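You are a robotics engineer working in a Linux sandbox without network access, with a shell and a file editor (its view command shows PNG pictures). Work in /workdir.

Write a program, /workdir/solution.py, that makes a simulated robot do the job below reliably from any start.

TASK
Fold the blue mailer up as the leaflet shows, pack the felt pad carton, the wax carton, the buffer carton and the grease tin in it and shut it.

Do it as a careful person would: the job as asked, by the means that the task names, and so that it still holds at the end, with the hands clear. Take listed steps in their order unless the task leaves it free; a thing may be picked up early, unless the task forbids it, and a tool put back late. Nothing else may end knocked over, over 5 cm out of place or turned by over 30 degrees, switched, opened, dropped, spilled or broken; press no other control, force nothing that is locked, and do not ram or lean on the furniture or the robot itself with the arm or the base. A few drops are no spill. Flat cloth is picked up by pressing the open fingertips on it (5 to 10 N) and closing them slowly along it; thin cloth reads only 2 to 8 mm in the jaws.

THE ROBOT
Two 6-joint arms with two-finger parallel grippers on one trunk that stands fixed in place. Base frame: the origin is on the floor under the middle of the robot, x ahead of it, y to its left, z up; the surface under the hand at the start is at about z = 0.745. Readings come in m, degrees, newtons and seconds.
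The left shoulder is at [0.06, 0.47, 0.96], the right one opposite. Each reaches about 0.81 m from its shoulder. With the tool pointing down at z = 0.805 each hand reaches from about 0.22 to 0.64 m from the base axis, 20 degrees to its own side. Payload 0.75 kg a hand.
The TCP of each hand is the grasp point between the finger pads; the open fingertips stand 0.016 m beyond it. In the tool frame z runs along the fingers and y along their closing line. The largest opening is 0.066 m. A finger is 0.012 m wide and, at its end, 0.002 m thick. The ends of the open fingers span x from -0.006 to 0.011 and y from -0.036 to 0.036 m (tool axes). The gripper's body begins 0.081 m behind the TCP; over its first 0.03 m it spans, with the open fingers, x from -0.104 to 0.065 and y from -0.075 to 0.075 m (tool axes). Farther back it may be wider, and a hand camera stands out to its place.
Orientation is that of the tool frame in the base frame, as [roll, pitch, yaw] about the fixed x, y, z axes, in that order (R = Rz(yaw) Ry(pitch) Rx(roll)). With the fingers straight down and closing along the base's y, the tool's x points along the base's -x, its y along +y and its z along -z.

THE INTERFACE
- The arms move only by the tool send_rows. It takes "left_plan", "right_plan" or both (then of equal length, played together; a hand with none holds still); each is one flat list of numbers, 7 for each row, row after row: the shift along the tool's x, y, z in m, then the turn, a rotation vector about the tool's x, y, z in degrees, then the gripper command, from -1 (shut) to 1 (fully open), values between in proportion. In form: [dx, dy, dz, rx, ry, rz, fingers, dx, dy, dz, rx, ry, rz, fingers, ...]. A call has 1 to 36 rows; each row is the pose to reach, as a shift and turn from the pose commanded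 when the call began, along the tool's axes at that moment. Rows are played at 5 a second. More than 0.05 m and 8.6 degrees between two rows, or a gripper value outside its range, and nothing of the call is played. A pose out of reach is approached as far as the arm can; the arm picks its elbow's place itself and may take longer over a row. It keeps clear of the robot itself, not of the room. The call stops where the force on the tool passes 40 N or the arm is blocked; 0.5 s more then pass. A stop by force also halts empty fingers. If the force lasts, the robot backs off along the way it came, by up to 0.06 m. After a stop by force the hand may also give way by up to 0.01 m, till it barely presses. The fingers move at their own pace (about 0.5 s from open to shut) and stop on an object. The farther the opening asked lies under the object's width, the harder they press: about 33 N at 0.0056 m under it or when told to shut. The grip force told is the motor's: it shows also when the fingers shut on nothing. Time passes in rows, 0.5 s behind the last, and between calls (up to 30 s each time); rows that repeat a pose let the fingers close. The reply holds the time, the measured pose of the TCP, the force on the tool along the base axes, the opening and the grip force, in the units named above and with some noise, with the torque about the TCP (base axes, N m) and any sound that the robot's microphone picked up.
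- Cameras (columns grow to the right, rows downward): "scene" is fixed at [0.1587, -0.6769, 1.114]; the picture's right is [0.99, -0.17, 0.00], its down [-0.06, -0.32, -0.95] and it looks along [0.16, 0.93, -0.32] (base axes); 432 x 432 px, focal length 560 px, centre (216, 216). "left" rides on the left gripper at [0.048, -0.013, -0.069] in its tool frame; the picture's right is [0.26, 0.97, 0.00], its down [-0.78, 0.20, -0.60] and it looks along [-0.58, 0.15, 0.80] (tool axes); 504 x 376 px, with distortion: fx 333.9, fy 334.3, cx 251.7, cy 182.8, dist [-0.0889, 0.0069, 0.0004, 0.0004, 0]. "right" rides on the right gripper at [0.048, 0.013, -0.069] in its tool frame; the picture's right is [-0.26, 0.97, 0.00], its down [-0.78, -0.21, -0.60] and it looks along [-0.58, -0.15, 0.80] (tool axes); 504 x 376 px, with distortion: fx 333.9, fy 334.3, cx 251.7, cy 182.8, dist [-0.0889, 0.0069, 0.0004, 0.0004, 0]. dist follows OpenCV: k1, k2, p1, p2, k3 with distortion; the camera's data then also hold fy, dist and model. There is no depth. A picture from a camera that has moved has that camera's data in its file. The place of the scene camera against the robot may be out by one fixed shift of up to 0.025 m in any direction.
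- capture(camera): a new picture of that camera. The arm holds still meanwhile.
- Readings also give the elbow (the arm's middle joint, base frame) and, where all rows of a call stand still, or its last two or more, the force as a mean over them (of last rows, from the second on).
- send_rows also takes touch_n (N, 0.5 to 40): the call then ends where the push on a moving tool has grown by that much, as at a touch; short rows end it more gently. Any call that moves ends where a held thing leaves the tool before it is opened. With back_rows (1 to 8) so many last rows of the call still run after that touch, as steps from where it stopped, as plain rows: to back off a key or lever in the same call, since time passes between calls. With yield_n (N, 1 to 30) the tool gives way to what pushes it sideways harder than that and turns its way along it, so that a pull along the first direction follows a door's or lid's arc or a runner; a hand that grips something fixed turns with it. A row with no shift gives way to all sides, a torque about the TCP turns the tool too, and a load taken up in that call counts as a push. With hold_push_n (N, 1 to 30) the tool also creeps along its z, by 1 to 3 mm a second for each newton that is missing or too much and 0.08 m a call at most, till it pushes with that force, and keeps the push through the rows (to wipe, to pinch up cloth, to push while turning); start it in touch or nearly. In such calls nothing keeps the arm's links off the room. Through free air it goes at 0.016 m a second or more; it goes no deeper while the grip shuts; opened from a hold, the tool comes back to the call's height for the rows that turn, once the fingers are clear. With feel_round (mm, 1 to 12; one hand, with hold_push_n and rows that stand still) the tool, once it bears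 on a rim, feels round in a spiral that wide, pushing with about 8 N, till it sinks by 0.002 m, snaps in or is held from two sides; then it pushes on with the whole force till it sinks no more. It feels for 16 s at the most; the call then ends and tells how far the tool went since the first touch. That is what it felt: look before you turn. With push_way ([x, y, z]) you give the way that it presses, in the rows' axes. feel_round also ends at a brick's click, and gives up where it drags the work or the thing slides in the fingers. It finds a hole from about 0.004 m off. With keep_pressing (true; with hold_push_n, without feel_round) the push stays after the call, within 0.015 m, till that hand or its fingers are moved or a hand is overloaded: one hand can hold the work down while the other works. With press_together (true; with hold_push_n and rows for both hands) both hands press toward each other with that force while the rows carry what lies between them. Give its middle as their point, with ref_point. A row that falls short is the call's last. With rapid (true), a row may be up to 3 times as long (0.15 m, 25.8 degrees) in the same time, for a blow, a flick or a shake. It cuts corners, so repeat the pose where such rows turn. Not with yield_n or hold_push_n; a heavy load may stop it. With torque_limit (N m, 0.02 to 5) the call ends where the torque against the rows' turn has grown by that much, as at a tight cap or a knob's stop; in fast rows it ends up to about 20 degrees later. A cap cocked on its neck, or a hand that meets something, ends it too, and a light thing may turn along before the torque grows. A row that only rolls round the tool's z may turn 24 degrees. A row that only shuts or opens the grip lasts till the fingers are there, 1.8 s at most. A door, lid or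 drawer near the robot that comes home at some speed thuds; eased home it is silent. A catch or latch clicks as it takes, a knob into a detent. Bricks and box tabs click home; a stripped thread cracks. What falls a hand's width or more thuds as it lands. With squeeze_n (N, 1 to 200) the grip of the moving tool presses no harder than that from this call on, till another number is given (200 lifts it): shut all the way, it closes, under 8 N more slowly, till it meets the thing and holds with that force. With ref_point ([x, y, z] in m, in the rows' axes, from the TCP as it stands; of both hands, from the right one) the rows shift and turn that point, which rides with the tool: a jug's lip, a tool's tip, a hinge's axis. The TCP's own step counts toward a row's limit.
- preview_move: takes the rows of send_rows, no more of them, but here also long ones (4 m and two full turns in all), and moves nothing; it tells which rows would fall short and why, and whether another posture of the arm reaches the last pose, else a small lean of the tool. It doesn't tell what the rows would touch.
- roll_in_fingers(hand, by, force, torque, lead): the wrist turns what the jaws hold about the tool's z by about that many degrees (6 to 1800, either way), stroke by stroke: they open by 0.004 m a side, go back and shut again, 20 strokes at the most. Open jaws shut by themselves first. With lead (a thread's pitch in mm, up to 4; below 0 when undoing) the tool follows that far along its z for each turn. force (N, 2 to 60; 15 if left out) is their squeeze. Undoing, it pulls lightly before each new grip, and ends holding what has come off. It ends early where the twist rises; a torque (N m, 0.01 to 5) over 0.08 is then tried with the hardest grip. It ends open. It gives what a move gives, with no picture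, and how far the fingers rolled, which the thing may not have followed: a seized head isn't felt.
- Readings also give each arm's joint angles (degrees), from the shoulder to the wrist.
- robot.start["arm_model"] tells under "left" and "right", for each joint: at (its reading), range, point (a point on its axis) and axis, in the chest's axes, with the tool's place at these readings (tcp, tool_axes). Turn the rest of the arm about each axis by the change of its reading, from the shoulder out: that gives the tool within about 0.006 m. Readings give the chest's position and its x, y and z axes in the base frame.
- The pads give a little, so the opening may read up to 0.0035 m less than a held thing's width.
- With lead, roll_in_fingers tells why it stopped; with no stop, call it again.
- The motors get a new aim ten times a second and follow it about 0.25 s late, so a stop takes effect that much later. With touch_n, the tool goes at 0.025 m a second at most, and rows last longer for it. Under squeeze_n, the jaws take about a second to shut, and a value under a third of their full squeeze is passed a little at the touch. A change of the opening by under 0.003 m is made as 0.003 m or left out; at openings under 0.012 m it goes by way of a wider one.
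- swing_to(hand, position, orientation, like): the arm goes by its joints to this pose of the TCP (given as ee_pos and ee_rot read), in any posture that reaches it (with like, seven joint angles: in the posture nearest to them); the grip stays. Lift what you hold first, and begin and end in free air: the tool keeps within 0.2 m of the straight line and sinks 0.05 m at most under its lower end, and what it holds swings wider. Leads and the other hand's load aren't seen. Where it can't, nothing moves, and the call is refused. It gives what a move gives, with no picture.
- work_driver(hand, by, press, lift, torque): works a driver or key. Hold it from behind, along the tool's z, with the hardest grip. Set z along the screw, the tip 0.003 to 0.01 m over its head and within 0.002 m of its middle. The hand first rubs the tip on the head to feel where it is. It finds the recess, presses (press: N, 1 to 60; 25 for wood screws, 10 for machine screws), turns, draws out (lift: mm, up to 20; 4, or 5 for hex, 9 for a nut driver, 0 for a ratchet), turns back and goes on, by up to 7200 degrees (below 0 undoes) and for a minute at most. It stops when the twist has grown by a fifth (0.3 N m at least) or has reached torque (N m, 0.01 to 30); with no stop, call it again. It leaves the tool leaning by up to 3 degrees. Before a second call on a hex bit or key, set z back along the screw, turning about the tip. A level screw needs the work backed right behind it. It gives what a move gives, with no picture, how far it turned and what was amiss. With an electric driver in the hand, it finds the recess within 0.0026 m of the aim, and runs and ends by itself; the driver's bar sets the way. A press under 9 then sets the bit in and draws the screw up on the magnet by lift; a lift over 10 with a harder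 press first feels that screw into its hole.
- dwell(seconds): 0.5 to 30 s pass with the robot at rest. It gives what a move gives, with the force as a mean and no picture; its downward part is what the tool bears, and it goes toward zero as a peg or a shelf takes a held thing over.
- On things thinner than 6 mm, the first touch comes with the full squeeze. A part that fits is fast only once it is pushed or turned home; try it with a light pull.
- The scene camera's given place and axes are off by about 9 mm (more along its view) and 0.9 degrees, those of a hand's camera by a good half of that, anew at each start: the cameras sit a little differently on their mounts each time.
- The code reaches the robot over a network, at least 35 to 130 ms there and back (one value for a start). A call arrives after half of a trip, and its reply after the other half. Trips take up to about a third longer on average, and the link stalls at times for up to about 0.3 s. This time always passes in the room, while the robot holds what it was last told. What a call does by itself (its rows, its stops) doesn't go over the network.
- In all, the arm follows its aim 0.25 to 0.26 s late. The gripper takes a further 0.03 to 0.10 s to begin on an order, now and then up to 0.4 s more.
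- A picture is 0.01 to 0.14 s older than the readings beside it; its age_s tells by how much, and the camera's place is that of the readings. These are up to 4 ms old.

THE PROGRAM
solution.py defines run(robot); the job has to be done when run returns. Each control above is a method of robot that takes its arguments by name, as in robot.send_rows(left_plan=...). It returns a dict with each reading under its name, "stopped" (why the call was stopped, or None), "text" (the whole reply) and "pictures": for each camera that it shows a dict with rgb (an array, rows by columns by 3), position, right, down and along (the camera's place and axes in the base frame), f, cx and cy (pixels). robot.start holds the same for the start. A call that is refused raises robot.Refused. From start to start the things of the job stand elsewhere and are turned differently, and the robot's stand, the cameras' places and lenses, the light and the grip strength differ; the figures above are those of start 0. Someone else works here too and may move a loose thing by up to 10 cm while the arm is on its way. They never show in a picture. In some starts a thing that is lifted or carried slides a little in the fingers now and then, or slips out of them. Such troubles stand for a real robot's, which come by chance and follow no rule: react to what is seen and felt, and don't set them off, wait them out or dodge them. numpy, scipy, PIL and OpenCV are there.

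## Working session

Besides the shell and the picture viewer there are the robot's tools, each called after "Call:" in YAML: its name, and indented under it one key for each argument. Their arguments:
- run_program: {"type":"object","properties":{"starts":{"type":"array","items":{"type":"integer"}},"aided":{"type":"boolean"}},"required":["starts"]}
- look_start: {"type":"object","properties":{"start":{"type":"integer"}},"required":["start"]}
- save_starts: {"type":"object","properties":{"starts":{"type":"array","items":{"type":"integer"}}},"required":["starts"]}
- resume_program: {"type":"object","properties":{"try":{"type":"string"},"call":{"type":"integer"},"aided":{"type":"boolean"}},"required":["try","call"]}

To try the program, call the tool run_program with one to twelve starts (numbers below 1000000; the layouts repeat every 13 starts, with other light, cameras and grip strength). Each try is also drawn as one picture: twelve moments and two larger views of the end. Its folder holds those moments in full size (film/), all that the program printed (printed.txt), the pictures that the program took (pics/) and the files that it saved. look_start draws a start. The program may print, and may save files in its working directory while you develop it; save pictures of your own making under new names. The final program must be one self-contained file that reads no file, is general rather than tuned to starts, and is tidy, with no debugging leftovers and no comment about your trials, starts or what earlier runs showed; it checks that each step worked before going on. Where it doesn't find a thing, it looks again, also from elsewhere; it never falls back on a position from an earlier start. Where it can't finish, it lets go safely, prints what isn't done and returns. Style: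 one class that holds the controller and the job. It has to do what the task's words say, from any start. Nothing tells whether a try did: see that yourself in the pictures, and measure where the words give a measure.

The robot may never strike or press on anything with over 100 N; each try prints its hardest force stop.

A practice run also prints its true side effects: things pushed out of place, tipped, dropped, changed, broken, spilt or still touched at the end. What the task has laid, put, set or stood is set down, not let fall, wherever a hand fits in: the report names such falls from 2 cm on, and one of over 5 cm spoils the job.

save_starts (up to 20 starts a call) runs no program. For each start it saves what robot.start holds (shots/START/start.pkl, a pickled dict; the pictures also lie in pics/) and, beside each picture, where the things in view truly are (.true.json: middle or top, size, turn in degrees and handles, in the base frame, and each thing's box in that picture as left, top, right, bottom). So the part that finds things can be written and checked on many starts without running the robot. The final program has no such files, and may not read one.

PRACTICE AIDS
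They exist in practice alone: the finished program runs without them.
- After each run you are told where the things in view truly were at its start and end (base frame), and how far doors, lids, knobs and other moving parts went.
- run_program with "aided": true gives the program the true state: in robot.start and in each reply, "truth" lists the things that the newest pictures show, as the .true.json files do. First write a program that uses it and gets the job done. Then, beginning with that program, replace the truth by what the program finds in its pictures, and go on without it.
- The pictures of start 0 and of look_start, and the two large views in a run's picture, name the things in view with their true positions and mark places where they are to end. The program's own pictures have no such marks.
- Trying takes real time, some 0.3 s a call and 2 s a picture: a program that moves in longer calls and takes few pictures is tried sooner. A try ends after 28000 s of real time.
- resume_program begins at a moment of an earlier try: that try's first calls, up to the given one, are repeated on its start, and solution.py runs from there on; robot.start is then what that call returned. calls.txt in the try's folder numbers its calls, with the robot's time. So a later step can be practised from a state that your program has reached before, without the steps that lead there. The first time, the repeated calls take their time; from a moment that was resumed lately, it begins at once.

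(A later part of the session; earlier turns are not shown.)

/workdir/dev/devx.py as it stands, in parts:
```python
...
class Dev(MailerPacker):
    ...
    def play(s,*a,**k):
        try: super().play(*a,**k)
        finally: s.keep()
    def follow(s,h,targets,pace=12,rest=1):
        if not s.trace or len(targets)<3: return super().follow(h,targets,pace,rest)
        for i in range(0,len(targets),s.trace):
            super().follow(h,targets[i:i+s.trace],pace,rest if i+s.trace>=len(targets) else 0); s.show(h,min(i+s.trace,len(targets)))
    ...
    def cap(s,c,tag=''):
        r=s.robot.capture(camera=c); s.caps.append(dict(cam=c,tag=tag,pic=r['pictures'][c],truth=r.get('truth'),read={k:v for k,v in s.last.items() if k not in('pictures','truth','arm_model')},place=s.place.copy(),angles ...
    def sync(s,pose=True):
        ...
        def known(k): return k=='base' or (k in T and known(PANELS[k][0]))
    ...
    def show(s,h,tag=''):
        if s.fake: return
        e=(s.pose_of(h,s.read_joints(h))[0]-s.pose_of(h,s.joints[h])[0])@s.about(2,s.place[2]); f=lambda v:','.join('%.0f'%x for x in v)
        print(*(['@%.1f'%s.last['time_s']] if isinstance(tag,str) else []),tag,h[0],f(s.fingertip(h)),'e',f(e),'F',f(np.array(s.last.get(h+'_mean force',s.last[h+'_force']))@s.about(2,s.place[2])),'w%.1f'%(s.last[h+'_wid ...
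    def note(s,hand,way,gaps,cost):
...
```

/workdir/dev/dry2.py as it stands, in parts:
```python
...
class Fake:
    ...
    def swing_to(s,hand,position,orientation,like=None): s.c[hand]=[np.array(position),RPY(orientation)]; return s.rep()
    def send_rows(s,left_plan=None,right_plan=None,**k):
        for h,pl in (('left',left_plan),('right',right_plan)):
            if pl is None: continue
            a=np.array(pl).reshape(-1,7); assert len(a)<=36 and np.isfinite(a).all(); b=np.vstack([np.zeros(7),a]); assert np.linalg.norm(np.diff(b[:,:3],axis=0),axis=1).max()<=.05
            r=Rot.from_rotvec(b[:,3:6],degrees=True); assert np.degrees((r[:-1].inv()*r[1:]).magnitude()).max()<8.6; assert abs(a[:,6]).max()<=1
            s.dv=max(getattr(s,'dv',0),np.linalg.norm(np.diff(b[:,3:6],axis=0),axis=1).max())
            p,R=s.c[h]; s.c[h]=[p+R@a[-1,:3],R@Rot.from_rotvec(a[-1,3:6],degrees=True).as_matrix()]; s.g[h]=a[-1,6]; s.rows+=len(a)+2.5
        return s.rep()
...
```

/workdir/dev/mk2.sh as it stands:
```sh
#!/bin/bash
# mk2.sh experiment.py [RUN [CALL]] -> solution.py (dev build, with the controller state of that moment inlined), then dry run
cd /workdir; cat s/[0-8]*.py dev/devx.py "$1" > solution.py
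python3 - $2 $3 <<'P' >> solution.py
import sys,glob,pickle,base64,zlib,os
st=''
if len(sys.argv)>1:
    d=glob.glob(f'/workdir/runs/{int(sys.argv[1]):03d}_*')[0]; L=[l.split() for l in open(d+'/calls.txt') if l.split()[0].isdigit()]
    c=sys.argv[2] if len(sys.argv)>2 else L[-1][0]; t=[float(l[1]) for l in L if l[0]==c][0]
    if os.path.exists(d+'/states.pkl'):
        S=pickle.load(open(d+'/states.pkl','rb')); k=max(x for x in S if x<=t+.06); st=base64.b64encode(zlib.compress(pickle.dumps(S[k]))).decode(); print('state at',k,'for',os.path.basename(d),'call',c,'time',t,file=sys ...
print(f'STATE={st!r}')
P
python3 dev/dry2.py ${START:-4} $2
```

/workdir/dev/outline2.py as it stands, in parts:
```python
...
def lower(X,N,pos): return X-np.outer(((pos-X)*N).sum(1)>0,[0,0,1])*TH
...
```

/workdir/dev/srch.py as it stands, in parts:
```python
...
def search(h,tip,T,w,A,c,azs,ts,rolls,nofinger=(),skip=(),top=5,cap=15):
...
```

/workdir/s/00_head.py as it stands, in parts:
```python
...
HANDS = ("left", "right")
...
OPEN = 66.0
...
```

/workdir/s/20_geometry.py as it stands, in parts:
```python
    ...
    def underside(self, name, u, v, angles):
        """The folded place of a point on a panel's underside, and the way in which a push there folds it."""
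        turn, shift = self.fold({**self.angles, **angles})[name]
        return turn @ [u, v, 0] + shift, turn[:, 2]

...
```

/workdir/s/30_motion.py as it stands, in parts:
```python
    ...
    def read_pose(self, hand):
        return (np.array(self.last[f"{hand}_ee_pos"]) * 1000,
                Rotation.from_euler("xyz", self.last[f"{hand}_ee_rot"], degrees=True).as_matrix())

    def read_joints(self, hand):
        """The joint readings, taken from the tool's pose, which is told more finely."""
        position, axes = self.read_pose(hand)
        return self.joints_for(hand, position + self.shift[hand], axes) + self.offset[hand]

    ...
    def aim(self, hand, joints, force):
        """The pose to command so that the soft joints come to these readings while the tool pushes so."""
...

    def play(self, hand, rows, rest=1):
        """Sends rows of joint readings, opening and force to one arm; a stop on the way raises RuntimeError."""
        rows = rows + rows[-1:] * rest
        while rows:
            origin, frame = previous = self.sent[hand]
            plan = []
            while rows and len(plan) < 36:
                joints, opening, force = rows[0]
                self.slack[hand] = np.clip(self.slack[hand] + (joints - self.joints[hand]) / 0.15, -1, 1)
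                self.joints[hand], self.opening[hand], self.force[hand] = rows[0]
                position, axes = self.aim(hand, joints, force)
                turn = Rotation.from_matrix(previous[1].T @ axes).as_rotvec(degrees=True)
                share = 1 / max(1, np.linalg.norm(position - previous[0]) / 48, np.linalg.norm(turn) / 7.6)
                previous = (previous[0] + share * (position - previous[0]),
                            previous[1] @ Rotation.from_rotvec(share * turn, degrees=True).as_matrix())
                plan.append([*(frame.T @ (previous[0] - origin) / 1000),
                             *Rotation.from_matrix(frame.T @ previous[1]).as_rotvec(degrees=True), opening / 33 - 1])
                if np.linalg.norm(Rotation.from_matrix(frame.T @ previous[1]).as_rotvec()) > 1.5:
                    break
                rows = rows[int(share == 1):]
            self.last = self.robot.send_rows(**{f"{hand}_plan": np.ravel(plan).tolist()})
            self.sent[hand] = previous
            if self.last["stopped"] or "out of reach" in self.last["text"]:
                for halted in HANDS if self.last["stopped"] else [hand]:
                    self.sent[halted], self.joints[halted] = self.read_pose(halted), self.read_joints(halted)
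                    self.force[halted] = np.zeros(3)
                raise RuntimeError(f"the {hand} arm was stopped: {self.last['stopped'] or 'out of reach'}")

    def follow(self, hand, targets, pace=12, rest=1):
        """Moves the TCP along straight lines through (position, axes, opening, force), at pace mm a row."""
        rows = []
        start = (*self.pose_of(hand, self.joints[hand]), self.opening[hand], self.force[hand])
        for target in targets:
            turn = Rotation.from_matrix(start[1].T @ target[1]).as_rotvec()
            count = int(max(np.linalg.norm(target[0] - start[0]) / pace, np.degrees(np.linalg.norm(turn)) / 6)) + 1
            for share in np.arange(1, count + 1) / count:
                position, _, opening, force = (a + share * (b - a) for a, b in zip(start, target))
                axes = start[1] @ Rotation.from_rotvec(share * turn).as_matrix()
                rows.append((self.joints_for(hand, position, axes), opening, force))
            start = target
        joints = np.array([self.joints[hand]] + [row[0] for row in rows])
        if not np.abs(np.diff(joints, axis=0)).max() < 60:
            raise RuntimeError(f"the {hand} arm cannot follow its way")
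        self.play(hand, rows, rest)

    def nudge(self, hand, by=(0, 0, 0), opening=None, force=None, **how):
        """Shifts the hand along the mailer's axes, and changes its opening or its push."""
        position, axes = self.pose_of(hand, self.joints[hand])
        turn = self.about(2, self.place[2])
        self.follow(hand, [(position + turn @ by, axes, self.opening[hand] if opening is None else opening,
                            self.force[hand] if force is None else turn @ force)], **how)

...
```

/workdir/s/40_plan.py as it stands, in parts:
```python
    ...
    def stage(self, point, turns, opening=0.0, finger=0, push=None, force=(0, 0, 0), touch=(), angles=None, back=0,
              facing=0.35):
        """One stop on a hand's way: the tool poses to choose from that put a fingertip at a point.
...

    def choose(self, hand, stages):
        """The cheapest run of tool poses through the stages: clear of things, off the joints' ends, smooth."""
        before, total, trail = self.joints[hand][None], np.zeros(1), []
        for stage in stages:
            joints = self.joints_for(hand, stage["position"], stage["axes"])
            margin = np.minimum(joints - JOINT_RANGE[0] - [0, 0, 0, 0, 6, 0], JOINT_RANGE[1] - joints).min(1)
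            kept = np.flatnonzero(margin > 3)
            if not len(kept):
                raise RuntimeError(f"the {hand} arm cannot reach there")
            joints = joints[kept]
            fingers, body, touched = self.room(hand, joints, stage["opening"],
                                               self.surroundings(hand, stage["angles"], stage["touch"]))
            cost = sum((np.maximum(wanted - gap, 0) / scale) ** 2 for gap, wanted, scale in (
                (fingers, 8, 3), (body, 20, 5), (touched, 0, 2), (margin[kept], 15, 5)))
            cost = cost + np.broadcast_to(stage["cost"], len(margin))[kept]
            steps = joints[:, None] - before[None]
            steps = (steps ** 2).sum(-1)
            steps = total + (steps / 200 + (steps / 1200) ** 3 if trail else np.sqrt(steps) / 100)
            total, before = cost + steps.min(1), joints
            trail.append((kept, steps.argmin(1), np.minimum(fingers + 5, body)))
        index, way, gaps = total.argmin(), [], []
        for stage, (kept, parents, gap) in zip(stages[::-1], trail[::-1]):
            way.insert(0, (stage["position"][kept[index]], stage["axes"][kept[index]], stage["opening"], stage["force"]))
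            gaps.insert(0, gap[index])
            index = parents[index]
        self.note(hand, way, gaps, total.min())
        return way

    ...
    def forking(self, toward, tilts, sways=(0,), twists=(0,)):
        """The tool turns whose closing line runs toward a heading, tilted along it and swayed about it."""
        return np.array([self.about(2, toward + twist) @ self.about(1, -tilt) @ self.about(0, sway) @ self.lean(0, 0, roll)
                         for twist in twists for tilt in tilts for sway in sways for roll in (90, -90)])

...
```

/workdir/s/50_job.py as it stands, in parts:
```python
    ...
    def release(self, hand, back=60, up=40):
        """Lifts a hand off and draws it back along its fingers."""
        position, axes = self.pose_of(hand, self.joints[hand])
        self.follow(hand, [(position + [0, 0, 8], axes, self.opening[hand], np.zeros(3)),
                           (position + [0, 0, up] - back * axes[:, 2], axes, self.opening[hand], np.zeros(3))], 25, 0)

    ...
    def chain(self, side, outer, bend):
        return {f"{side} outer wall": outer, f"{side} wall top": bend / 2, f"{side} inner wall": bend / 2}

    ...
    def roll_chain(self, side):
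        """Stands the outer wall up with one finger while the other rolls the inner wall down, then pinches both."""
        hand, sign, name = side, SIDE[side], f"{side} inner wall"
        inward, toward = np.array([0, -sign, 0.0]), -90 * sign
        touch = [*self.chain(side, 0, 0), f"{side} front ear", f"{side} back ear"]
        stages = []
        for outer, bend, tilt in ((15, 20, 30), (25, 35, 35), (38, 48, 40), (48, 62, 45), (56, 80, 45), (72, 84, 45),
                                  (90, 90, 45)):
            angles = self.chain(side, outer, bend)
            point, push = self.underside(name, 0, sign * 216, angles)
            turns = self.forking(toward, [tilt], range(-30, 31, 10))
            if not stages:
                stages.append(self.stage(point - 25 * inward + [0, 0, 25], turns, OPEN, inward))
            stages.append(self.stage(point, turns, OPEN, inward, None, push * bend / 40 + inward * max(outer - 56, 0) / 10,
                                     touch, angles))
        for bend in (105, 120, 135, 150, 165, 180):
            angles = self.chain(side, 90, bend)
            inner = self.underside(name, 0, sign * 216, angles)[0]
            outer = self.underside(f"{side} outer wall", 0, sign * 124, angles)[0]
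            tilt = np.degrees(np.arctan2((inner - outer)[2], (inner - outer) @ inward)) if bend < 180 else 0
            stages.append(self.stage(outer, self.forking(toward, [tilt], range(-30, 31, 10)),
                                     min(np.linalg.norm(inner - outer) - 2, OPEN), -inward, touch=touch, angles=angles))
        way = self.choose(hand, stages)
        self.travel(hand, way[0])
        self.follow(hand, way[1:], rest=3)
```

Call:
resume_program:
  try: "045_start4"
  call: 176
  aided: true

```text
start 4: the program ran to its end; ended at 373 s after 35 calls; force stops 0; side effects: spares box is still touched; spares box right front ear is still touched; picture: runs/046_start4/film.png
truly, at the start (base frame, m): blue mailer middle [0.386, 0.152, 0.746], turned -84.0 degrees; felt pad carton middle [0.424, -0.345, 0.763], turned -169.0 degrees; blue mailer inside top [0.389, 0.152, 0.748], turned -84.0 degrees; wax carton middle [0.411, -0.278, 0.763], turned -169.0 degrees; buffer carton middle [0.398, -0.213, 0.763], turned -169.0 degrees; grease tin middle [0.343, -0.153, 0.763], turned -169.0 degrees; blue mailer front wall middle [0.292, 0.143, 0.746], turned to 0.0 degrees (shut 90.0, open 0.0); blue mailer right front ear middle [0.306, 0.016, 0.746], turned to -0.0 degrees (shut 90.0, open 0.0); blue mailer right outer wall middle [0.399, 0.017, 0.746], turned to 0.0 degrees (shut 90.0, open 0.0); blue mailer right wall top middle [0.402, -0.019, 0.746], turned to 0.0 degrees (shut 90.0, open 0.0); blue mailer back wall middle [0.479, 0.161, 0.746], turned to -0.0 degrees (shut 90.0, open 0.0); spares board middle [0.405, -0.249, 0.749], turned -169.0 degrees; blue mailer right back ear middle [0.49, 0.034, 0.746], turned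 to 0.0 degrees (shut 90.0, open 0.0); blue mailer left front ear middle [0.281, 0.27, 0.746], turned to -0.0 degrees (shut 90.0, open 0.0); blue mailer right inner wall middle [0.406, -0.054, 0.746], turned to 0.0 degrees (shut 90.0, open 0.0); blue mailer left outer wall middle [0.372, 0.287, 0.746], turned to 0.0 degrees (shut 90.0, open 0.0)
truly, at the end (base frame, m): blue mailer middle [0.396, 0.156, 0.746], turned -82.0 degrees; felt pad carton middle [0.424, -0.345, 0.763], turned -169.0 degrees; blue mailer inside top [0.4, 0.157, 0.748], turned -82.0 degrees; wax carton middle [0.411, -0.279, 0.763], turned -169.0 degrees; buffer carton middle [0.398, -0.214, 0.763], turned -169.0 degrees; grease tin middle [0.344, -0.153, 0.763], turned -169.0 degrees; blue mailer right front ear middle [0.37, 0.049, 0.783], turned to 85.1 degrees (shut 90.0, open 0.0); blue mailer right back ear middle [0.45, 0.057, 0.781], turned to 78.0 degrees (shut 90.0, open 0.0); blue mailer right outer wall middle [0.416, 0.022, 0.747], turned to 0.2 degrees (shut 90.0, open 0.0); blue mailer left front ear middle [0.339, 0.253, 0.783], turned to 80.4 degrees (shut 90.0, open 0.0); blue mailer front wall middle [0.328, 0.146, 0.778], turned to 77.2 degrees (shut 90.0, open 0.0); blue mailer left back ear middle [0.419, 0.267, 0.781], turned to 77.3 degrees (shut 90.0, open 0.0); blue mailer right wall top middle [0.422, -0.014, 0.747], turned to 3.3 degrees (shut 90.0, open 0.0); blue mailer left outer wall middle [0.376, 0.291, 0.747], turned to 0.0 degrees (shut 90.0, open 0.0); blue mailer back wall middle [0.461, 0.166, 0.779], turned to 83.4 degrees (shut 90.0, open 0.0); blue mailer right inner wall middle [0.426, -0.046, 0.76], turned to 19.7 degrees (shut 90.0, open 0.0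)
truly, parts that move: blue mailer front wall turns from 90 (shut) to 0 (open) degrees: 0 at the start, 0 to 87.2 on the way, 77.2 at the end; blue mailer right front ear turns from 90 (shut) to 0 (open) degrees: -0 at the start, -0 to 89.9 on the way, 85.1 at the end; blue mailer right outer wall turns from 90 (shut) to 0 (open) degrees: 0 at the start, 0 to 2.4 on the way, 0.2 at the end; blue mailer right wall top turns from 90 (shut) to 0 (open) degrees: 0 at the start, 0 to 18.7 on the way, 3.3 at the end; blue mailer back wall turns from 90 (shut) to 0 (open) degrees: -0 at the start, -0 to 92.2 on the way, 83.4 at the end; blue mailer right back ear turns from 90 (shut) to 0 (open) degrees: 0 at the start, 0 to 80.1 on the way, 78 at the end; blue mailer left front ear turns from 90 (shut) to 0 (open) degrees: -0 at the start, -0 to 81.1 on the way, 80.4 at the end; blue mailer right inner wall turns from 90 (shut) to 0 (open) degrees: 0 at the start, 0 to 47.2 on the way, 19.7 at the end
2 r -3,-204,7 e -3,0,-7 F -1,-6,-6 w66.0  M396,156,8 lfe=80 fw=81 row=2 lbe=77 bw=84 rbe=80 rfe=82
4 r -1,-197,35 e -1,-0,-4 F 1,-5,-3 w66.0  riw=13 rwt=13
6 r -1,-168,69 e -1,0,-3 F 11,7,-1 w66.0  riw=47 rwt=19 row=1
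8 r -6,-134,89 e -6,4,-5 F 12,8,-2 w65.9  rw=1 rwt=3
10 r -7,-104,105 e -7,5,-1 F 1,1,3 w65.9 
11 r -5,-94,103 e -5,3,-3 F 2,1,2 w65.9 
2 r -1,-110,101 e -1,-0,-5 F -0,-0,-5 w65.9 
4 r 1,-140,87 e 1,-1,-6 F 2,-1,-3 w65.9 
6 r 1,-169,72 e 1,-1,1 F -11,-9,0 w65.9  riw=20
7 r 2,-184,56 e 1,-1,1 F -11,-9,2 w65.9 
@354.6 rest r 1,-210,100 e 1,-1,-5 F 12,9,-2 w65.9 
1 r -0,-235,28 e -0,1,2 F -7,-4,3 w65.9 
2 r -3,-216,46 e -3,1,-2 F -0,-0,-5 w65.9 
3 r -4,-186,67 e -4,2,0 F -7,-3,2 w65.9 
4 r -4,-156,72 e -3,4,1 F -6,-5,4 w65.9 
5 r -5,-131,66 e -5,3,-1 F -7,-6,3 w65.9 
6 r -8,-104,61 e -8,4,-2 F -8,-6,4 w65.9 
7 r -9,-77,45 e -9,4,-3 F -8,-6,4 w65.9  rfe=90
8 r -3,-83,36 e -3,-1,-6 F 8,6,-6 w58.8  rfe=85
9 r -1,-84,38 e -1,-1,1 F -8,-8,3 w49.9  rfe=82 fw=80
10 r -0,-87,34 e -0,-1,2 F -9,-9,2 w39.8 
11 r -0,-91,29 e -0,-2,1 F -7,-10,2 w29.8  rbe=79 fw=78
12 r 0,-96,26 e -0,-1,1 F -8,-11,2 w18.8  fw=77
13 r 1,-101,24 e 1,-1,1 F -8,-12,3 w7.8  rfe=85
```

```bash
cd /workdir
python3 - <<'E'
p='s/50_job.py'; t=open(p).read()
a=t.index("        for outer, bend, tilt in ((15, 20, 30)"); b=t.index("        for bend in (105")
t=t[:a]+'''        for outer, bend, opening in ((0, 8, 0), (2, 22, 0), (6, 36, 0), (13, 46, 0), (22, 54, 10), (33, 62, 30),
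                                     (45, 70, 50), (56, 80, OPEN), (72, 84, OPEN), (90, 90, OPEN)):
            angles = self.chain(side, outer, bend)
            point, push = self.underside(name, 0, sign * np.interp(bend, [8, 50], [238, 218]), angles)
            turns = self.forking(toward, [45], range(-30, 31, 10))
            if not stages:
                stages.append(self.stage(point - 15 * inward, turns, 0, inward, back=30))
            stages.append(self.stage(point, turns, opening, inward, None,
                                     push * bend / 40 + inward * max(outer - 56, 0) / 10, touch, angles))
'''+t[b:]
open(p,'w').write(t)
E
grep -n " 354.6" runs/046_start4/calls.txt
cat > dev/e24.py <<'E'
def exp(s):
    s.cap('scene'); s.sync(); h='right'
    s.trace=1; s.roll_chain('right'); s.cap('scene'); s.cap('right'); s.cap('left')
E
dev/mk2.sh dev/e24.py 46 $(grep " 354.6" runs/046_start4/calls.txt | head -1 | cut -d' ' -f1)
```

```text
193:193 354.6 s send_rows
194:194 354.6 s capture
roll_chain r cost 101 gap 40 21 39 40 40 40 40 40 36 29 18 12 7 6 5 5 5 | 90/45/90 90/45/90 60/44/112 -0/30/180
dry ok: robot 18 s, cpu 0.4 s, max rotvec step 7.5state at 354.6 for 046_start4 call 193 time 354.6
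```

Call:
resume_program:
  try: "046_start4"
  call: 193
  aided: true

```text
start 4: the program ran to its end; ended at 374 s after 17 calls; force stops 0; side effects: spares box is still touched; spares box right side is still touched; spares box right inner is still touched; picture: runs/047_start4/film.png
truly, at the start (base frame, m): blue mailer middle [0.386, 0.152, 0.746], turned -84.0 degrees; felt pad carton middle [0.424, -0.345, 0.763], turned -169.0 degrees; blue mailer inside top [0.389, 0.152, 0.748], turned -84.0 degrees; wax carton middle [0.411, -0.278, 0.763], turned -169.0 degrees; buffer carton middle [0.398, -0.213, 0.763], turned -169.0 degrees; grease tin middle [0.343, -0.153, 0.763], turned -169.0 degrees; blue mailer front wall middle [0.292, 0.143, 0.746], turned to 0.0 degrees (shut 90.0, open 0.0); blue mailer right front ear middle [0.306, 0.016, 0.746], turned to -0.0 degrees (shut 90.0, open 0.0); blue mailer right outer wall middle [0.399, 0.017, 0.746], turned to 0.0 degrees (shut 90.0, open 0.0); blue mailer right wall top middle [0.402, -0.019, 0.746], turned to 0.0 degrees (shut 90.0, open 0.0); blue mailer back wall middle [0.479, 0.161, 0.746], turned to -0.0 degrees (shut 90.0, open 0.0); spares board middle [0.405, -0.249, 0.749], turned -169.0 degrees; blue mailer right back ear middle [0.49, 0.034, 0.746], turned to 0.0 degrees (shut 90.0, open 0.0); blue mailer left front ear middle [0.281, 0.27, 0.746], turned to -0.0 degrees (shut 90.0, open 0.0); blue mailer right inner wall middle [0.406, -0.054, 0.746], turned to 0.0 degrees (shut 90.0, open 0.0); blue mailer left outer wall middle [0.372, 0.287, 0.746], turned to 0.0 degrees (shut 90.0, open 0.0)
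truly, at the end (base frame, m): blue mailer middle [0.397, 0.157, 0.746], turned -81.0 degrees; felt pad carton middle [0.424, -0.345, 0.763], turned -169.0 degrees; blue mailer inside top [0.401, 0.157, 0.748], turned -81.0 degrees; wax carton middle [0.411, -0.279, 0.763], turned -169.0 degrees; buffer carton middle [0.398, -0.214, 0.763], turned -169.0 degrees; grease tin middle [0.344, -0.153, 0.763], turned -169.0 degrees; blue mailer right inner wall middle [0.409, 0.075, 0.791], turned to 126.4 degrees (shut 90.0, open 0.0); blue mailer right outer wall middle [0.412, 0.055, 0.779], turned to 90.3 degrees (shut 90.0, open 0.0); blue mailer right wall top middle [0.412, 0.056, 0.815], turned to 20.1 degrees (shut 90.0, open 0.0); blue mailer right front ear middle [0.372, 0.052, 0.782], turned to 89.9 degrees (shut 90.0, open 0.0); blue mailer right back ear middle [0.451, 0.064, 0.782], turned to 89.9 degrees (shut 90.0, open 0.0); blue mailer left front ear middle [0.341, 0.254, 0.782], turned to 80.4 degrees (shut 90.0, open 0.0); blue mailer front wall middle [0.33, 0.147, 0.778], turned to 79.8 degrees (shut 90.0, open 0.0); blue mailer left outer wall middle [0.376, 0.291, 0.747], turned to 0.0 degrees (shut 90.0, open 0.0); blue mailer back wall middle [0.463, 0.167, 0.779], turned to 79.8 degrees (shut 90.0, open 0.0); blue mailer right lid wing middle [0.497, 0.054, 0.87], turned to 1.1 degrees (shut 90.0, open 0.0)
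truly, parts that move: blue mailer front wall turns from 90 (shut) to 0 (open) degrees: 0 at the start, 0 to 81.3 on the way, 79.8 at the end; blue mailer right front ear turns from 90 (shut) to 0 (open) degrees: -0 at the start, -0 to 92.4 on the way, 89.9 at the end; blue mailer right outer wall turns from 90 (shut) to 0 (open) degrees: 0 at the start, 0 to 90.7 on the way, 90.3 at the end; blue mailer right wall top turns from 90 (shut) to 0 (open) degrees: 0 at the start, 0 to 20.1 on the way, 20.1 at the end; blue mailer back wall turns from 90 (shut) to 0 (open) degrees: -0 at the start, -0 to 83.9 on the way, 79.8 at the end; blue mailer right back ear turns from 90 (shut) to 0 (open) degrees: 0 at the start, 0 to 92.4 on the way, 89.9 at the end; blue mailer left front ear turns from 90 (shut) to 0 (open) degrees: -0 at the start, -0 to 80.4 on the way, 80.4 at the end; blue mailer right inner wall turns from 90 (shut) to 0 (open) degrees: 0 at the start, 0 to 126.4 on the way, 126.4 at the end
1 r -0,-239,9 e -0,-0,1 F -7,-4,3 w0.0  M396,156,8 riw=20 lfe=80 fw=81 lbe=77 rwt=3 bw=84 rbe=80
2 r -1,-230,24 e -1,-2,-2 F -0,-2,-6 w0.0  riw=22 rwt=6 rfe=82
3 r 0,-217,40 e 0,-4,-2 F -2,-2,-5 w0.0  riw=36 rwt=11
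4 r 0,-200,55 e 0,-3,-2 F -1,-2,-5 w0.0  riw=44 rwt=15 row=6
5 r 0,-187,65 e 0,-3,-3 F 1,-2,-5 w9.3  riw=49 rwt=18 row=14
6 r 1,-171,76 e 1,-1,1 F -8,-6,2 w30.1  row=30
7 r -1,-152,76 e -1,-0,1 F -9,-8,3 w49.9  row=46 rw=1
8 r -2,-133,69 e -2,-0,0 F -9,-7,3 w65.9  rwt=19 riw=59 row=57 rbe=82
9 r -2,-106,60 e -2,-0,-4 F 9,5,-2 w66.0  riw=72 row=70 rfe=85 rbe=85
10 r -3,-80,50 e -3,-0,1 F -0,-4,6 w66.0  row=91 rfe=92 rbe=92 fw=80 bw=80
11 r 0,-81,45 e -0,0,3 F -8,-6,6 w59.5  M396,157,9 rwt=18 riw=85 rfe=90 rbe=90
12 r 2,-83,40 e 2,-0,3 F -7,-6,4 w50.7  M397,157,9 riw=100
13 r 2,-87,35 e 2,-1,3 F -8,-10,4 w38.2  riw=118
ERR the right arm was stopped: stopped in row 1 (right hand): the held thing left the tool; the commanded pose is now the measured one
 rwt=20
```

```bash
cd /workdir; python3 - <<'E'
import pickle
L=pickle.load(open('/workdir/runs/047_start4/log.pkl','rb'))[-1][1]
print([l for l in L['text'].split('\n') if 'force' in l or 'width' in l or 'stop' in l])
E
python3 - <<'E'
import cv2
im=cv2.imread('/workdir/runs/047_start4/film.png'); cv2.imwrite('/tmp/a.png',im[600:,640:])
E
tail -3 runs/047_start4/calls.txt
```

```text
['left_force: [-1.1, 0.7, 4.6]', 'left_width: 0.0326', 'left_finger_force: 0.1', 'right_force: [-0.9, -2.3, 1.1]', 'right_width: 0.0299', 'right_finger_force: 3.2', 'stopped in row 1 (right hand): the held thing left the tool; the commanded pose is now the measured one']
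208 371.9 s send_rows
209 373.8 s send_rows
210 373.9 s capture
```

View /tmp/a.png

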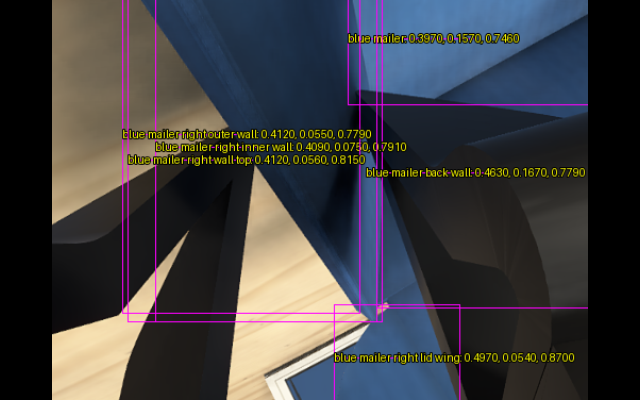

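```bash
cd /workdir
python3 - <<'E'
p='s/30_motion.py'; t=open(p).read()
a=t.index("    def play(self"); b=t.index("    def follow(self")
t=t[:a]+'''    def play(self, hand, rows, rest=1):
        """Sends rows of joint readings, opening and force to one arm; a stop on the way raises RuntimeError."""
        rows, other = rows + rows[-1:] * rest, HANDS[hand == "left"]
        while rows:
            origin, frame = previous = self.sent[hand]
            plan, left_over, turned = [], [], np.zeros(3)
            while rows and len(plan) < 36 and np.linalg.norm(turned) < 85:
                joints, opening, force = rows[0]
                self.slack[hand] = np.clip(self.slack[hand] + (joints - self.joints[hand]) / 0.15, -1, 1)
                self.joints[hand], self.opening[hand], self.force[hand] = rows[0]
                position, axes = self.aim(hand, joints, force)
                turn = Rotation.from_matrix(previous[1].T @ axes).as_rotvec(degrees=True)
                share = 1 / max(1, np.linalg.norm(position - previous[0]) / 48, np.linalg.norm(turn) / 7.6)
                previous = (previous[0] + share * (position - previous[0]),
                            previous[1] @ Rotation.from_rotvec(share * turn, degrees=True).as_matrix())
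                turned = Rotation.from_matrix(frame.T @ previous[1]).as_rotvec(degrees=True)
                plan.append([*(frame.T @ (previous[0] - origin) / 1000), *turned, opening / 33 - 1])
                rows = rows[int(share == 1):]
                left_over.append(rows)
            self.last = self.robot.send_rows(**{f"{hand}_plan": np.ravel(plan).tolist()})
            self.sent[hand] = self.read_pose(hand) if "out of reach" in self.last["text"] else previous
            stopped = self.last["stopped"]
            if stopped:
                self.sent = {each: self.read_pose(each) for each in HANDS}
            if stopped and "left the tool" in stopped:
                row = re.search(r"row (\\d+)", stopped)
                rows = left_over[min(int(row[1]), len(plan)) - 1 if row else -1] or [(joints, opening, force)]
                self.play(other, [(self.joints[other], self.opening[other], self.force[other])], 0)
            elif stopped or "out of reach" in self.last["text"]:
                for each in HANDS if stopped else [hand]:
                    self.joints[each], self.force[each] = self.read_joints(each), np.zeros(3)
                raise RuntimeError(f"the {hand} arm was stopped: {stopped or 'out of reach'}")

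'''+t[b:]
open(p,'w').write(t)
p='s/00_head.py'; t=open(p).read()
t=t.replace('import cv2\n','import re\n\nimport cv2\n'); open(p,'w').write(t)
p='dev/devx.py'; t=open(p).read()
t=t.replace("if 'sound' in l.lower() or 'click' in l]","if 'sound' in l.lower() or 'click' in l or 'heard' in l]"); open(p,'w').write(t)
E
cat > dev/e25.py <<'E'
def exp(s):
    s.cap('scene'); s.sync(); h='right'; side=h; sign=-1; inward=np.array([0,1.,0]); name='right inner wall'
    stages=[]
    for tilt,w,z in ((17,30,22),(10,21,22),(5,16,20),(2,12,20),(0,9,20),(0,6,20),(0,3,20)):
        stages.append(s.stage(np.array([0,-106,z]),s.forking(90,[tilt],range(-30,31,10)),w,-inward,touch=[*s.chain(side,0,0),'right front ear','right back ear']))
    way=s.choose(h,stages)
    for w in way: s.follow(h,[w],rest=2); s.show(h,'p'); print(s.last['right_finger_force'],end=' ')
    s.cap('right'); s.nudge(h,opening=30,rest=3); s.show(h,'open'); s.cap('right'); s.release(h,80,20); s.cap('scene'); s.cap('left'); s.show(h,'end')
E
dev/mk2.sh dev/e25.py 47 208
```

```text
exp r cost 18 gap 17 16 14 14 14 14 14 | 27/34/-31 9/30/-10 -0/30/0 -0/30/0
ERR the right arm cannot follow its way
state at 371.9 for 047_start4 call 208 time 371.9
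Traceback (most recent call last):
  File "/workdir/dev/dry2.py", line 24, in <module>
    os.chdir('/tmp'); t=time.time(); f=Fake(int(sys.argv[1])); runpy.run_path('/workdir/solution.py')['run'](f)
                                                               ~~~~~~~~~~~~~~~~~~~~~~~~~~~~~~~~~~~~~~~~~~~~~^^^
  File "/workdir/solution.py", line 595, in run
    try: exp(s)
         ~~~^^^
  File "/workdir/solution.py", line 606, in exp
    for w in way: s.follow(h,[w],rest=2); s.show(h,'p'); print(s.last['right_finger_force'],end=' ')
                  ~~~~~~~~^^^^^^^^^^^^^^
  File "/workdir/solution.py", line 554, in follow
    if not s.trace or len(targets)<3: return super().follow(h,targets,pace,rest)
                                             ~~~~~~~~~~~~~~^^^^^^^^^^^^^^^^^^^^^
  File "/workdir/solution.py", line 298, in follow
    raise RuntimeError(f"the {hand} arm cannot follow its way")
RuntimeError: the right arm cannot follow its way
```

Call:
resume_program:
  try: "047_start4"
  call: 208
  aided: true

```text
start 4: the program ran to its end; ended at 372 s after 2 calls; force stops 0; side effects: spares box is still touched; spares box right side is still touched; spares box right inner is still touched; picture: runs/048_start4/film.png
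truly, at the start (base frame, m): blue mailer middle [0.386, 0.152, 0.746], turned -84.0 degrees; felt pad carton middle [0.424, -0.345, 0.763], turned -169.0 degrees; blue mailer inside top [0.389, 0.152, 0.748], turned -84.0 degrees; wax carton middle [0.411, -0.278, 0.763], turned -169.0 degrees; buffer carton middle [0.398, -0.213, 0.763], turned -169.0 degrees; grease tin middle [0.343, -0.153, 0.763], turned -169.0 degrees; blue mailer front wall middle [0.292, 0.143, 0.746], turned to 0.0 degrees (shut 90.0, open 0.0); blue mailer right front ear middle [0.306, 0.016, 0.746], turned to -0.0 degrees (shut 90.0, open 0.0); blue mailer right outer wall middle [0.399, 0.017, 0.746], turned to 0.0 degrees (shut 90.0, open 0.0); blue mailer right wall top middle [0.402, -0.019, 0.746], turned to 0.0 degrees (shut 90.0, open 0.0); blue mailer back wall middle [0.479, 0.161, 0.746], turned to -0.0 degrees (shut 90.0, open 0.0); spares board middle [0.405, -0.249, 0.749], turned -169.0 degrees; blue mailer right back ear middle [0.49, 0.034, 0.746], turned to 0.0 degrees (shut 90.0, open 0.0); blue mailer left front ear middle [0.281, 0.27, 0.746], turned to -0.0 degrees (shut 90.0, open 0.0); blue mailer right inner wall middle [0.406, -0.054, 0.746], turned to 0.0 degrees (shut 90.0, open 0.0); blue mailer left outer wall middle [0.372, 0.287, 0.746], turned to 0.0 degrees (shut 90.0, open 0.0)
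truly, at the end (base frame, m): blue mailer middle [0.397, 0.157, 0.746], turned -81.0 degrees; felt pad carton middle [0.424, -0.345, 0.763], turned -169.0 degrees; blue mailer inside top [0.401, 0.157, 0.748], turned -81.0 degrees; wax carton middle [0.411, -0.279, 0.763], turned -169.0 degrees; buffer carton middle [0.398, -0.214, 0.763], turned -169.0 degrees; grease tin middle [0.344, -0.153, 0.763], turned -169.0 degrees; blue mailer right inner wall middle [0.409, 0.078, 0.797], turned to 115.7 degrees (shut 90.0, open 0.0); blue mailer right wall top middle [0.412, 0.053, 0.815], turned to 16.2 degrees (shut 90.0, open 0.0); blue mailer right outer wall middle [0.412, 0.054, 0.779], turned to 88.2 degrees (shut 90.0, open 0.0); blue mailer right front ear middle [0.372, 0.052, 0.782], turned to 89.1 degrees (shut 90.0, open 0.0); blue mailer right back ear middle [0.451, 0.064, 0.782], turned to 89.1 degrees (shut 90.0, open 0.0); blue mailer left front ear middle [0.341, 0.254, 0.782], turned to 80.4 degrees (shut 90.0, open 0.0); blue mailer front wall middle [0.33, 0.147, 0.778], turned to 79.8 degrees (shut 90.0, open 0.0); blue mailer left back ear middle [0.421, 0.268, 0.782], turned to 77.3 degrees (shut 90.0, open 0.0); blue mailer left outer wall middle [0.376, 0.291, 0.747], turned to 0.0 degrees (shut 90.0, open 0.0); blue mailer back wall middle [0.463, 0.167, 0.779], turned to 79.7 degrees (shut 90.0, open 0.0)
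truly, parts that move: blue mailer front wall turns from 90 (shut) to 0 (open) degrees: 0 at the start, 0 to 81.3 on the way, 79.8 at the end; blue mailer right front ear turns from 90 (shut) to 0 (open) degrees: -0 at the start, -0 to 92.4 on the way, 89.1 at the end; blue mailer right outer wall turns from 90 (shut) to 0 (open) degrees: 0 at the start, 0 to 90.7 on the way, 88.2 at the end; blue mailer right wall top turns from 90 (shut) to 0 (open) degrees: 0 at the start, 0 to 19.8 on the way, 16.2 at the end; blue mailer back wall turns from 90 (shut) to 0 (open) degrees: -0 at the start, -0 to 83.5 on the way, 79.7 at the end; blue mailer right back ear turns from 90 (shut) to 0 (open) degrees: 0 at the start, 0 to 92.4 on the way, 89.1 at the end; blue mailer left front ear turns from 90 (shut) to 0 (open) degrees: -0 at the start, -0 to 80.4 on the way, 80.4 at the end; blue mailer right inner wall turns from 90 (shut) to 0 (open) degrees: 0 at the start, 0 to 117.7 on the way, 115.7 at the end
ERR the right arm cannot follow its way
 M397,157,9 riw=116 rwt=16 row=88 rfe=89 rbe=89 lfe=80 fw=80 bw=80 rw=1
```

```bash
cd /workdir; sed -i 's/def choose(self, hand, stages):/def choose(self, hand, stages, onward=False):/; s/\*\* 3 if trail else/** 3 if trail or onward else/' s/40_plan.py; sed -i 's/s.choose(h,stages)/s.choose(h,stages,True)/' dev/e25.py; dev/mk2.sh dev/e25.py 47 208
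```

```text
exp r cost 73 gap 6 6 6 7 7 7 7 | 39/26/138 13/21/166 -0/20/180 -0/20/180
3.2 3.2 3.2 3.2 3.2 3.2 3.2 dry ok: robot 11 s, cpu 0.2 s, max rotvec step 5.0state at 371.9 for 047_start4 call 208 time 371.9
```

Call:
resume_program:
  try: "047_start4"
  call: 208
  aided: true

```text
start 4: the program ran to its end; ended at 388 s after 16 calls; force stops 0; side effects: spares box is still touched; picture: runs/049_start4/film.png
truly, at the start (base frame, m): blue mailer middle [0.386, 0.152, 0.746], turned -84.0 degrees; felt pad carton middle [0.424, -0.345, 0.763], turned -169.0 degrees; blue mailer inside top [0.389, 0.152, 0.748], turned -84.0 degrees; wax carton middle [0.411, -0.278, 0.763], turned -169.0 degrees; buffer carton middle [0.398, -0.213, 0.763], turned -169.0 degrees; grease tin middle [0.343, -0.153, 0.763], turned -169.0 degrees; blue mailer front wall middle [0.292, 0.143, 0.746], turned to 0.0 degrees (shut 90.0, open 0.0); blue mailer right front ear middle [0.306, 0.016, 0.746], turned to -0.0 degrees (shut 90.0, open 0.0); blue mailer right outer wall middle [0.399, 0.017, 0.746], turned to 0.0 degrees (shut 90.0, open 0.0); blue mailer right wall top middle [0.402, -0.019, 0.746], turned to 0.0 degrees (shut 90.0, open 0.0); blue mailer back wall middle [0.479, 0.161, 0.746], turned to -0.0 degrees (shut 90.0, open 0.0); spares board middle [0.405, -0.249, 0.749], turned -169.0 degrees; blue mailer right back ear middle [0.49, 0.034, 0.746], turned to 0.0 degrees (shut 90.0, open 0.0); blue mailer left front ear middle [0.281, 0.27, 0.746], turned to -0.0 degrees (shut 90.0, open 0.0); blue mailer right inner wall middle [0.406, -0.054, 0.746], turned to 0.0 degrees (shut 90.0, open 0.0); blue mailer left outer wall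 middle [0.372, 0.287, 0.746], turned to 0.0 degrees (shut 90.0, open 0.0)
truly, at the end (base frame, m): blue mailer middle [0.398, 0.157, 0.746], turned -81.0 degrees; felt pad carton middle [0.424, -0.345, 0.763], turned -169.0 degrees; blue mailer inside top [0.402, 0.158, 0.748], turned -81.0 degrees; wax carton middle [0.411, -0.279, 0.763], turned -169.0 degrees; buffer carton middle [0.398, -0.214, 0.763], turned -169.0 degrees; grease tin middle [0.344, -0.153, 0.763], turned -169.0 degrees; blue mailer left front ear middle [0.343, 0.254, 0.781], turned to 80.4 degrees (shut 90.0, open 0.0); blue mailer front wall middle [0.332, 0.146, 0.778], turned to 81.3 degrees (shut 90.0, open 0.0); blue mailer right inner wall middle [0.416, 0.042, 0.818], turned to 73.0 degrees (shut 90.0, open 0.0); blue mailer left back ear middle [0.42, 0.268, 0.781], turned to 77.3 degrees (shut 90.0, open 0.0); blue mailer left outer wall middle [0.376, 0.291, 0.747], turned to 0.7 degrees (shut 90.0, open 0.0); blue mailer back wall middle [0.463, 0.167, 0.779], turned to 81.9 degrees (shut 90.0, open 0.0); blue mailer right wall top middle [0.421, 0.014, 0.801], turned to 29.4 degrees (shut 90.0, open 0.0); blue mailer right front ear middle [0.376, 0.048, 0.781], turned to 82.5 degrees (shut 90.0, open 0.0); blue mailer right lid wing middle [0.494, 0.055, 0.871], turned to 1.1 degrees (shut 90.0, open 0.0); blue mailer right outer wall middle [0.418, 0.035, 0.772], turned to 51.5 degrees (shut 90.0, open 0.0)
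truly, parts that move: blue mailer front wall turns from 90 (shut) to 0 (open) degrees: 0 at the start, 0 to 81.9 on the way, 81.3 at the end; blue mailer right front ear turns from 90 (shut) to 0 (open) degrees: -0 at the start, -0 to 90 on the way, 82.5 at the end; blue mailer right outer wall turns from 90 (shut) to 0 (open) degrees: 0 at the start, 0 to 90.4 on the way, 51.5 at the end; blue mailer right wall top turns from 90 (shut) to 0 (open) degrees: 0 at the start, 0 to 57.8 on the way, 29.4 at the end; blue mailer back wall turns from 90 (shut) to 0 (open) degrees: -0 at the start, -0 to 82 on the way, 81.9 at the end; blue mailer right back ear turns from 90 (shut) to 0 (open) degrees: 0 at the start, 0 to 90 on the way, 80.7 at the end; blue mailer left front ear turns from 90 (shut) to 0 (open) degrees: -0 at the start, -0 to 80.4 on the way, 80.4 at the end; blue mailer right inner wall turns from 90 (shut) to 0 (open) degrees: 0 at the start, 0 to 126.4 on the way, 73 at the end
@375.6 p r 2,-90,33 e 2,1,6 F -8,-8,-2 w30.4  M397,157,9 riw=126 row=90 rwt=19 rbe=90 rfe=90 lfe=80 fw=80 lbe=77 bw=80
2.3 @377.0 p r 2,-92,34 e 2,2,10 F -10,-12,-2 w23.3  M397,157,9 t1 riw=124 rwt=31
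9.7 @378.7 p r 3,-94,33 e 3,2,12 F -7,-9,-1 w18.6  M398,157,9 t1 rwt=39
12.2 @379.9 p r 3,-96,32 e 3,2,11 F -12,-15,-2 w15.0  M398,157,9 riw=123 rwt=45 fw=81 bw=81
13.2 @381.0 p r 3,-98,32 e 3,2,12 F -10,-13,-1 w11.9  rwt=50
14.1 @382.7 p r 4,-99,30 e 3,2,10 F 10,11,-4 w9.5  M398,157,9 rwt=55
14.4 @384.4 p r 3,-100,30 e 3,3,10 F 13,16,-4 w8.1  riw=122 rwt=58
23.9 @386.4 open r 3,-98,32 e 3,5,12 F 12,14,-4 w30.2  riw=114 rwt=45 rw=1
@388.0 end r -27,-102,126 e 0,2,11 F 11,14,-1 w30.1  riw=73 rwt=29 rfe=82 row=52
```

```bash
cd /workdir
python3 - <<'E'
p='s/30_motion.py'; t=open(p).read()
a=t.index("            self.sent[hand] = self.read_pose(hand) if"); b=t.index("    def follow(self")
t=t[:a]+'''            self.sent[hand] = previous
            stopped = self.last["stopped"] or ("out of reach" if "out of reach" in self.last["text"] else None)
            if stopped:
                for each in HANDS:
                    self.anchor(each)
                raise RuntimeError(f"the {hand} arm was stopped: {stopped}")

    def anchor(self, hand):
        """Commands a hand to stay where it is, without a push: after a stop its command is not known."""
        self.joints[hand], self.force[hand], self.slack[hand] = self.read_joints(hand), np.zeros(3), np.zeros(6)
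        position, axes = self.sent[hand] = self.aim(hand, self.joints[hand], self.force[hand])
        self.last = self.robot.swing_to(
            hand=hand, position=(position / 1000).tolist(), like=np.insert(self.joints[hand], 2, 0).tolist(),
            orientation=Rotation.from_matrix(axes).as_euler("xyz", degrees=True).tolist())

    def grip(self, hand, opening, rest=2):
        """Moves the fingers only."""
        self.play(hand, [(self.joints[hand], opening, self.force[hand])], rest)

'''+t[b:]
t=t.replace("""        rows, other = rows + rows[-1:] * rest, HANDS[hand == "left"]
""","""        rows = rows + rows[-1:] * rest
""").replace("plan, left_over, turned = [], [], np.zeros(3)","plan, turned = [], np.zeros(3)").replace("                left_over.append(rows)\n","")
open(p,'w').write(t)
p='s/00_head.py'; t=open(p).read()
t=t.replace('import re\n\nimport cv2\n','import cv2\n'); open(p,'w').write(t)
E
cat > dev/e25.py <<'E'
def exp(s):
    s.cap('scene'); s.sync(); h='right'; side=h; sign=-1; inward=np.array([0,1.,0]); name='right inner wall'
    touch=[*s.chain(side,0,0),'right front ear','right back ear']
    def st(tilt,w,z,v=-106,F=(0,0,0),sw=range(-30,31,10)): return s.stage(np.array([0,v,z]),s.forking(90,[tilt],sw),w,-inward,touch=touch,force=F)
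    def sh(t): s.show(h,t+' f%.0f'%s.last['right_finger_force'])
    way=s.choose(h,[st(*a) for a in ((38,60,22),(30,51,22),(22,40,22),(15,30,22),(8,20,22),(3,12,22),(0,6,22))],True)
    s.follow(h,way,rest=3); sh('pinch')
    s.grip(h,0); sh('shut')
    s.follow(h,s.choose(h,[st(0,0,22,-104,(0,0,-20))],True),rest=3); sh('down')
    s.follow(h,s.choose(h,[st(-12,0,22,-104,(0,0,-20))],True),rest=3); sh('roll')
    s.grip(h,14); sh('open')
    s.follow(h,s.choose(h,[st(0,14,48,-108)],True),rest=1); s.grip(h,0); sh('high')
    s.follow(h,s.choose(h,[st(0,0,48,-101,(0,0,-25))],True),rest=3); sh('down')
    s.follow(h,s.choose(h,[st(-12,0,48,-101,(0,0,-25))],True),rest=3); sh('roll')
    s.cap('right'); s.grip(h,30); sh('open'); s.cap('right'); s.release(h,80,20); s.cap('scene'); s.cap('left'); s.show(h,'end')
E
sed -n '203,208p' runs/047_start4/calls.txt | tr '\n' ';'; dev/mk2.sh dev/e25.py 47 205
```

```text
203 366.0 s send_rows;204 367.1 s send_rows;205 368.4 s send_rows;206 369.6 s send_rows;207 370.8 s send_rows;208 371.9 s send_rows;exp r cost 94 gap 12 6 6 6 6 7 7 | 59/42/114 46/29/130 21/21/158 -0/20/180
exp r cost 14 gap 7 | -0/20/180
ERR the right arm cannot reach there
state at 368.4 for 047_start4 call 205 time 368.4
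Traceback (most recent call last):
  File "/workdir/dev/dry2.py", line 24, in <module>
    os.chdir('/tmp'); t=time.time(); f=Fake(int(sys.argv[1])); runpy.run_path('/workdir/solution.py')['run'](f)
                                                               ~~~~~~~~~~~~~~~~~~~~~~~~~~~~~~~~~~~~~~~~~~~~~^^^
  File "/workdir/solution.py", line 598, in run
    try: exp(s)
         ~~~^^^
  File "/workdir/solution.py", line 612, in exp
    s.follow(h,s.choose(h,[st(-12,0,22,-104,(0,0,-20))],True),rest=3); sh('roll')
               ~~~~~~~~^^^^^^^^^^^^^^^^^^^^^^^^^^^^^^^^^^^^^^
  File "/workdir/solution.py", line 351, in choose
    raise RuntimeError(f"the {hand} arm cannot reach there")
RuntimeError: the right arm cannot reach there
```

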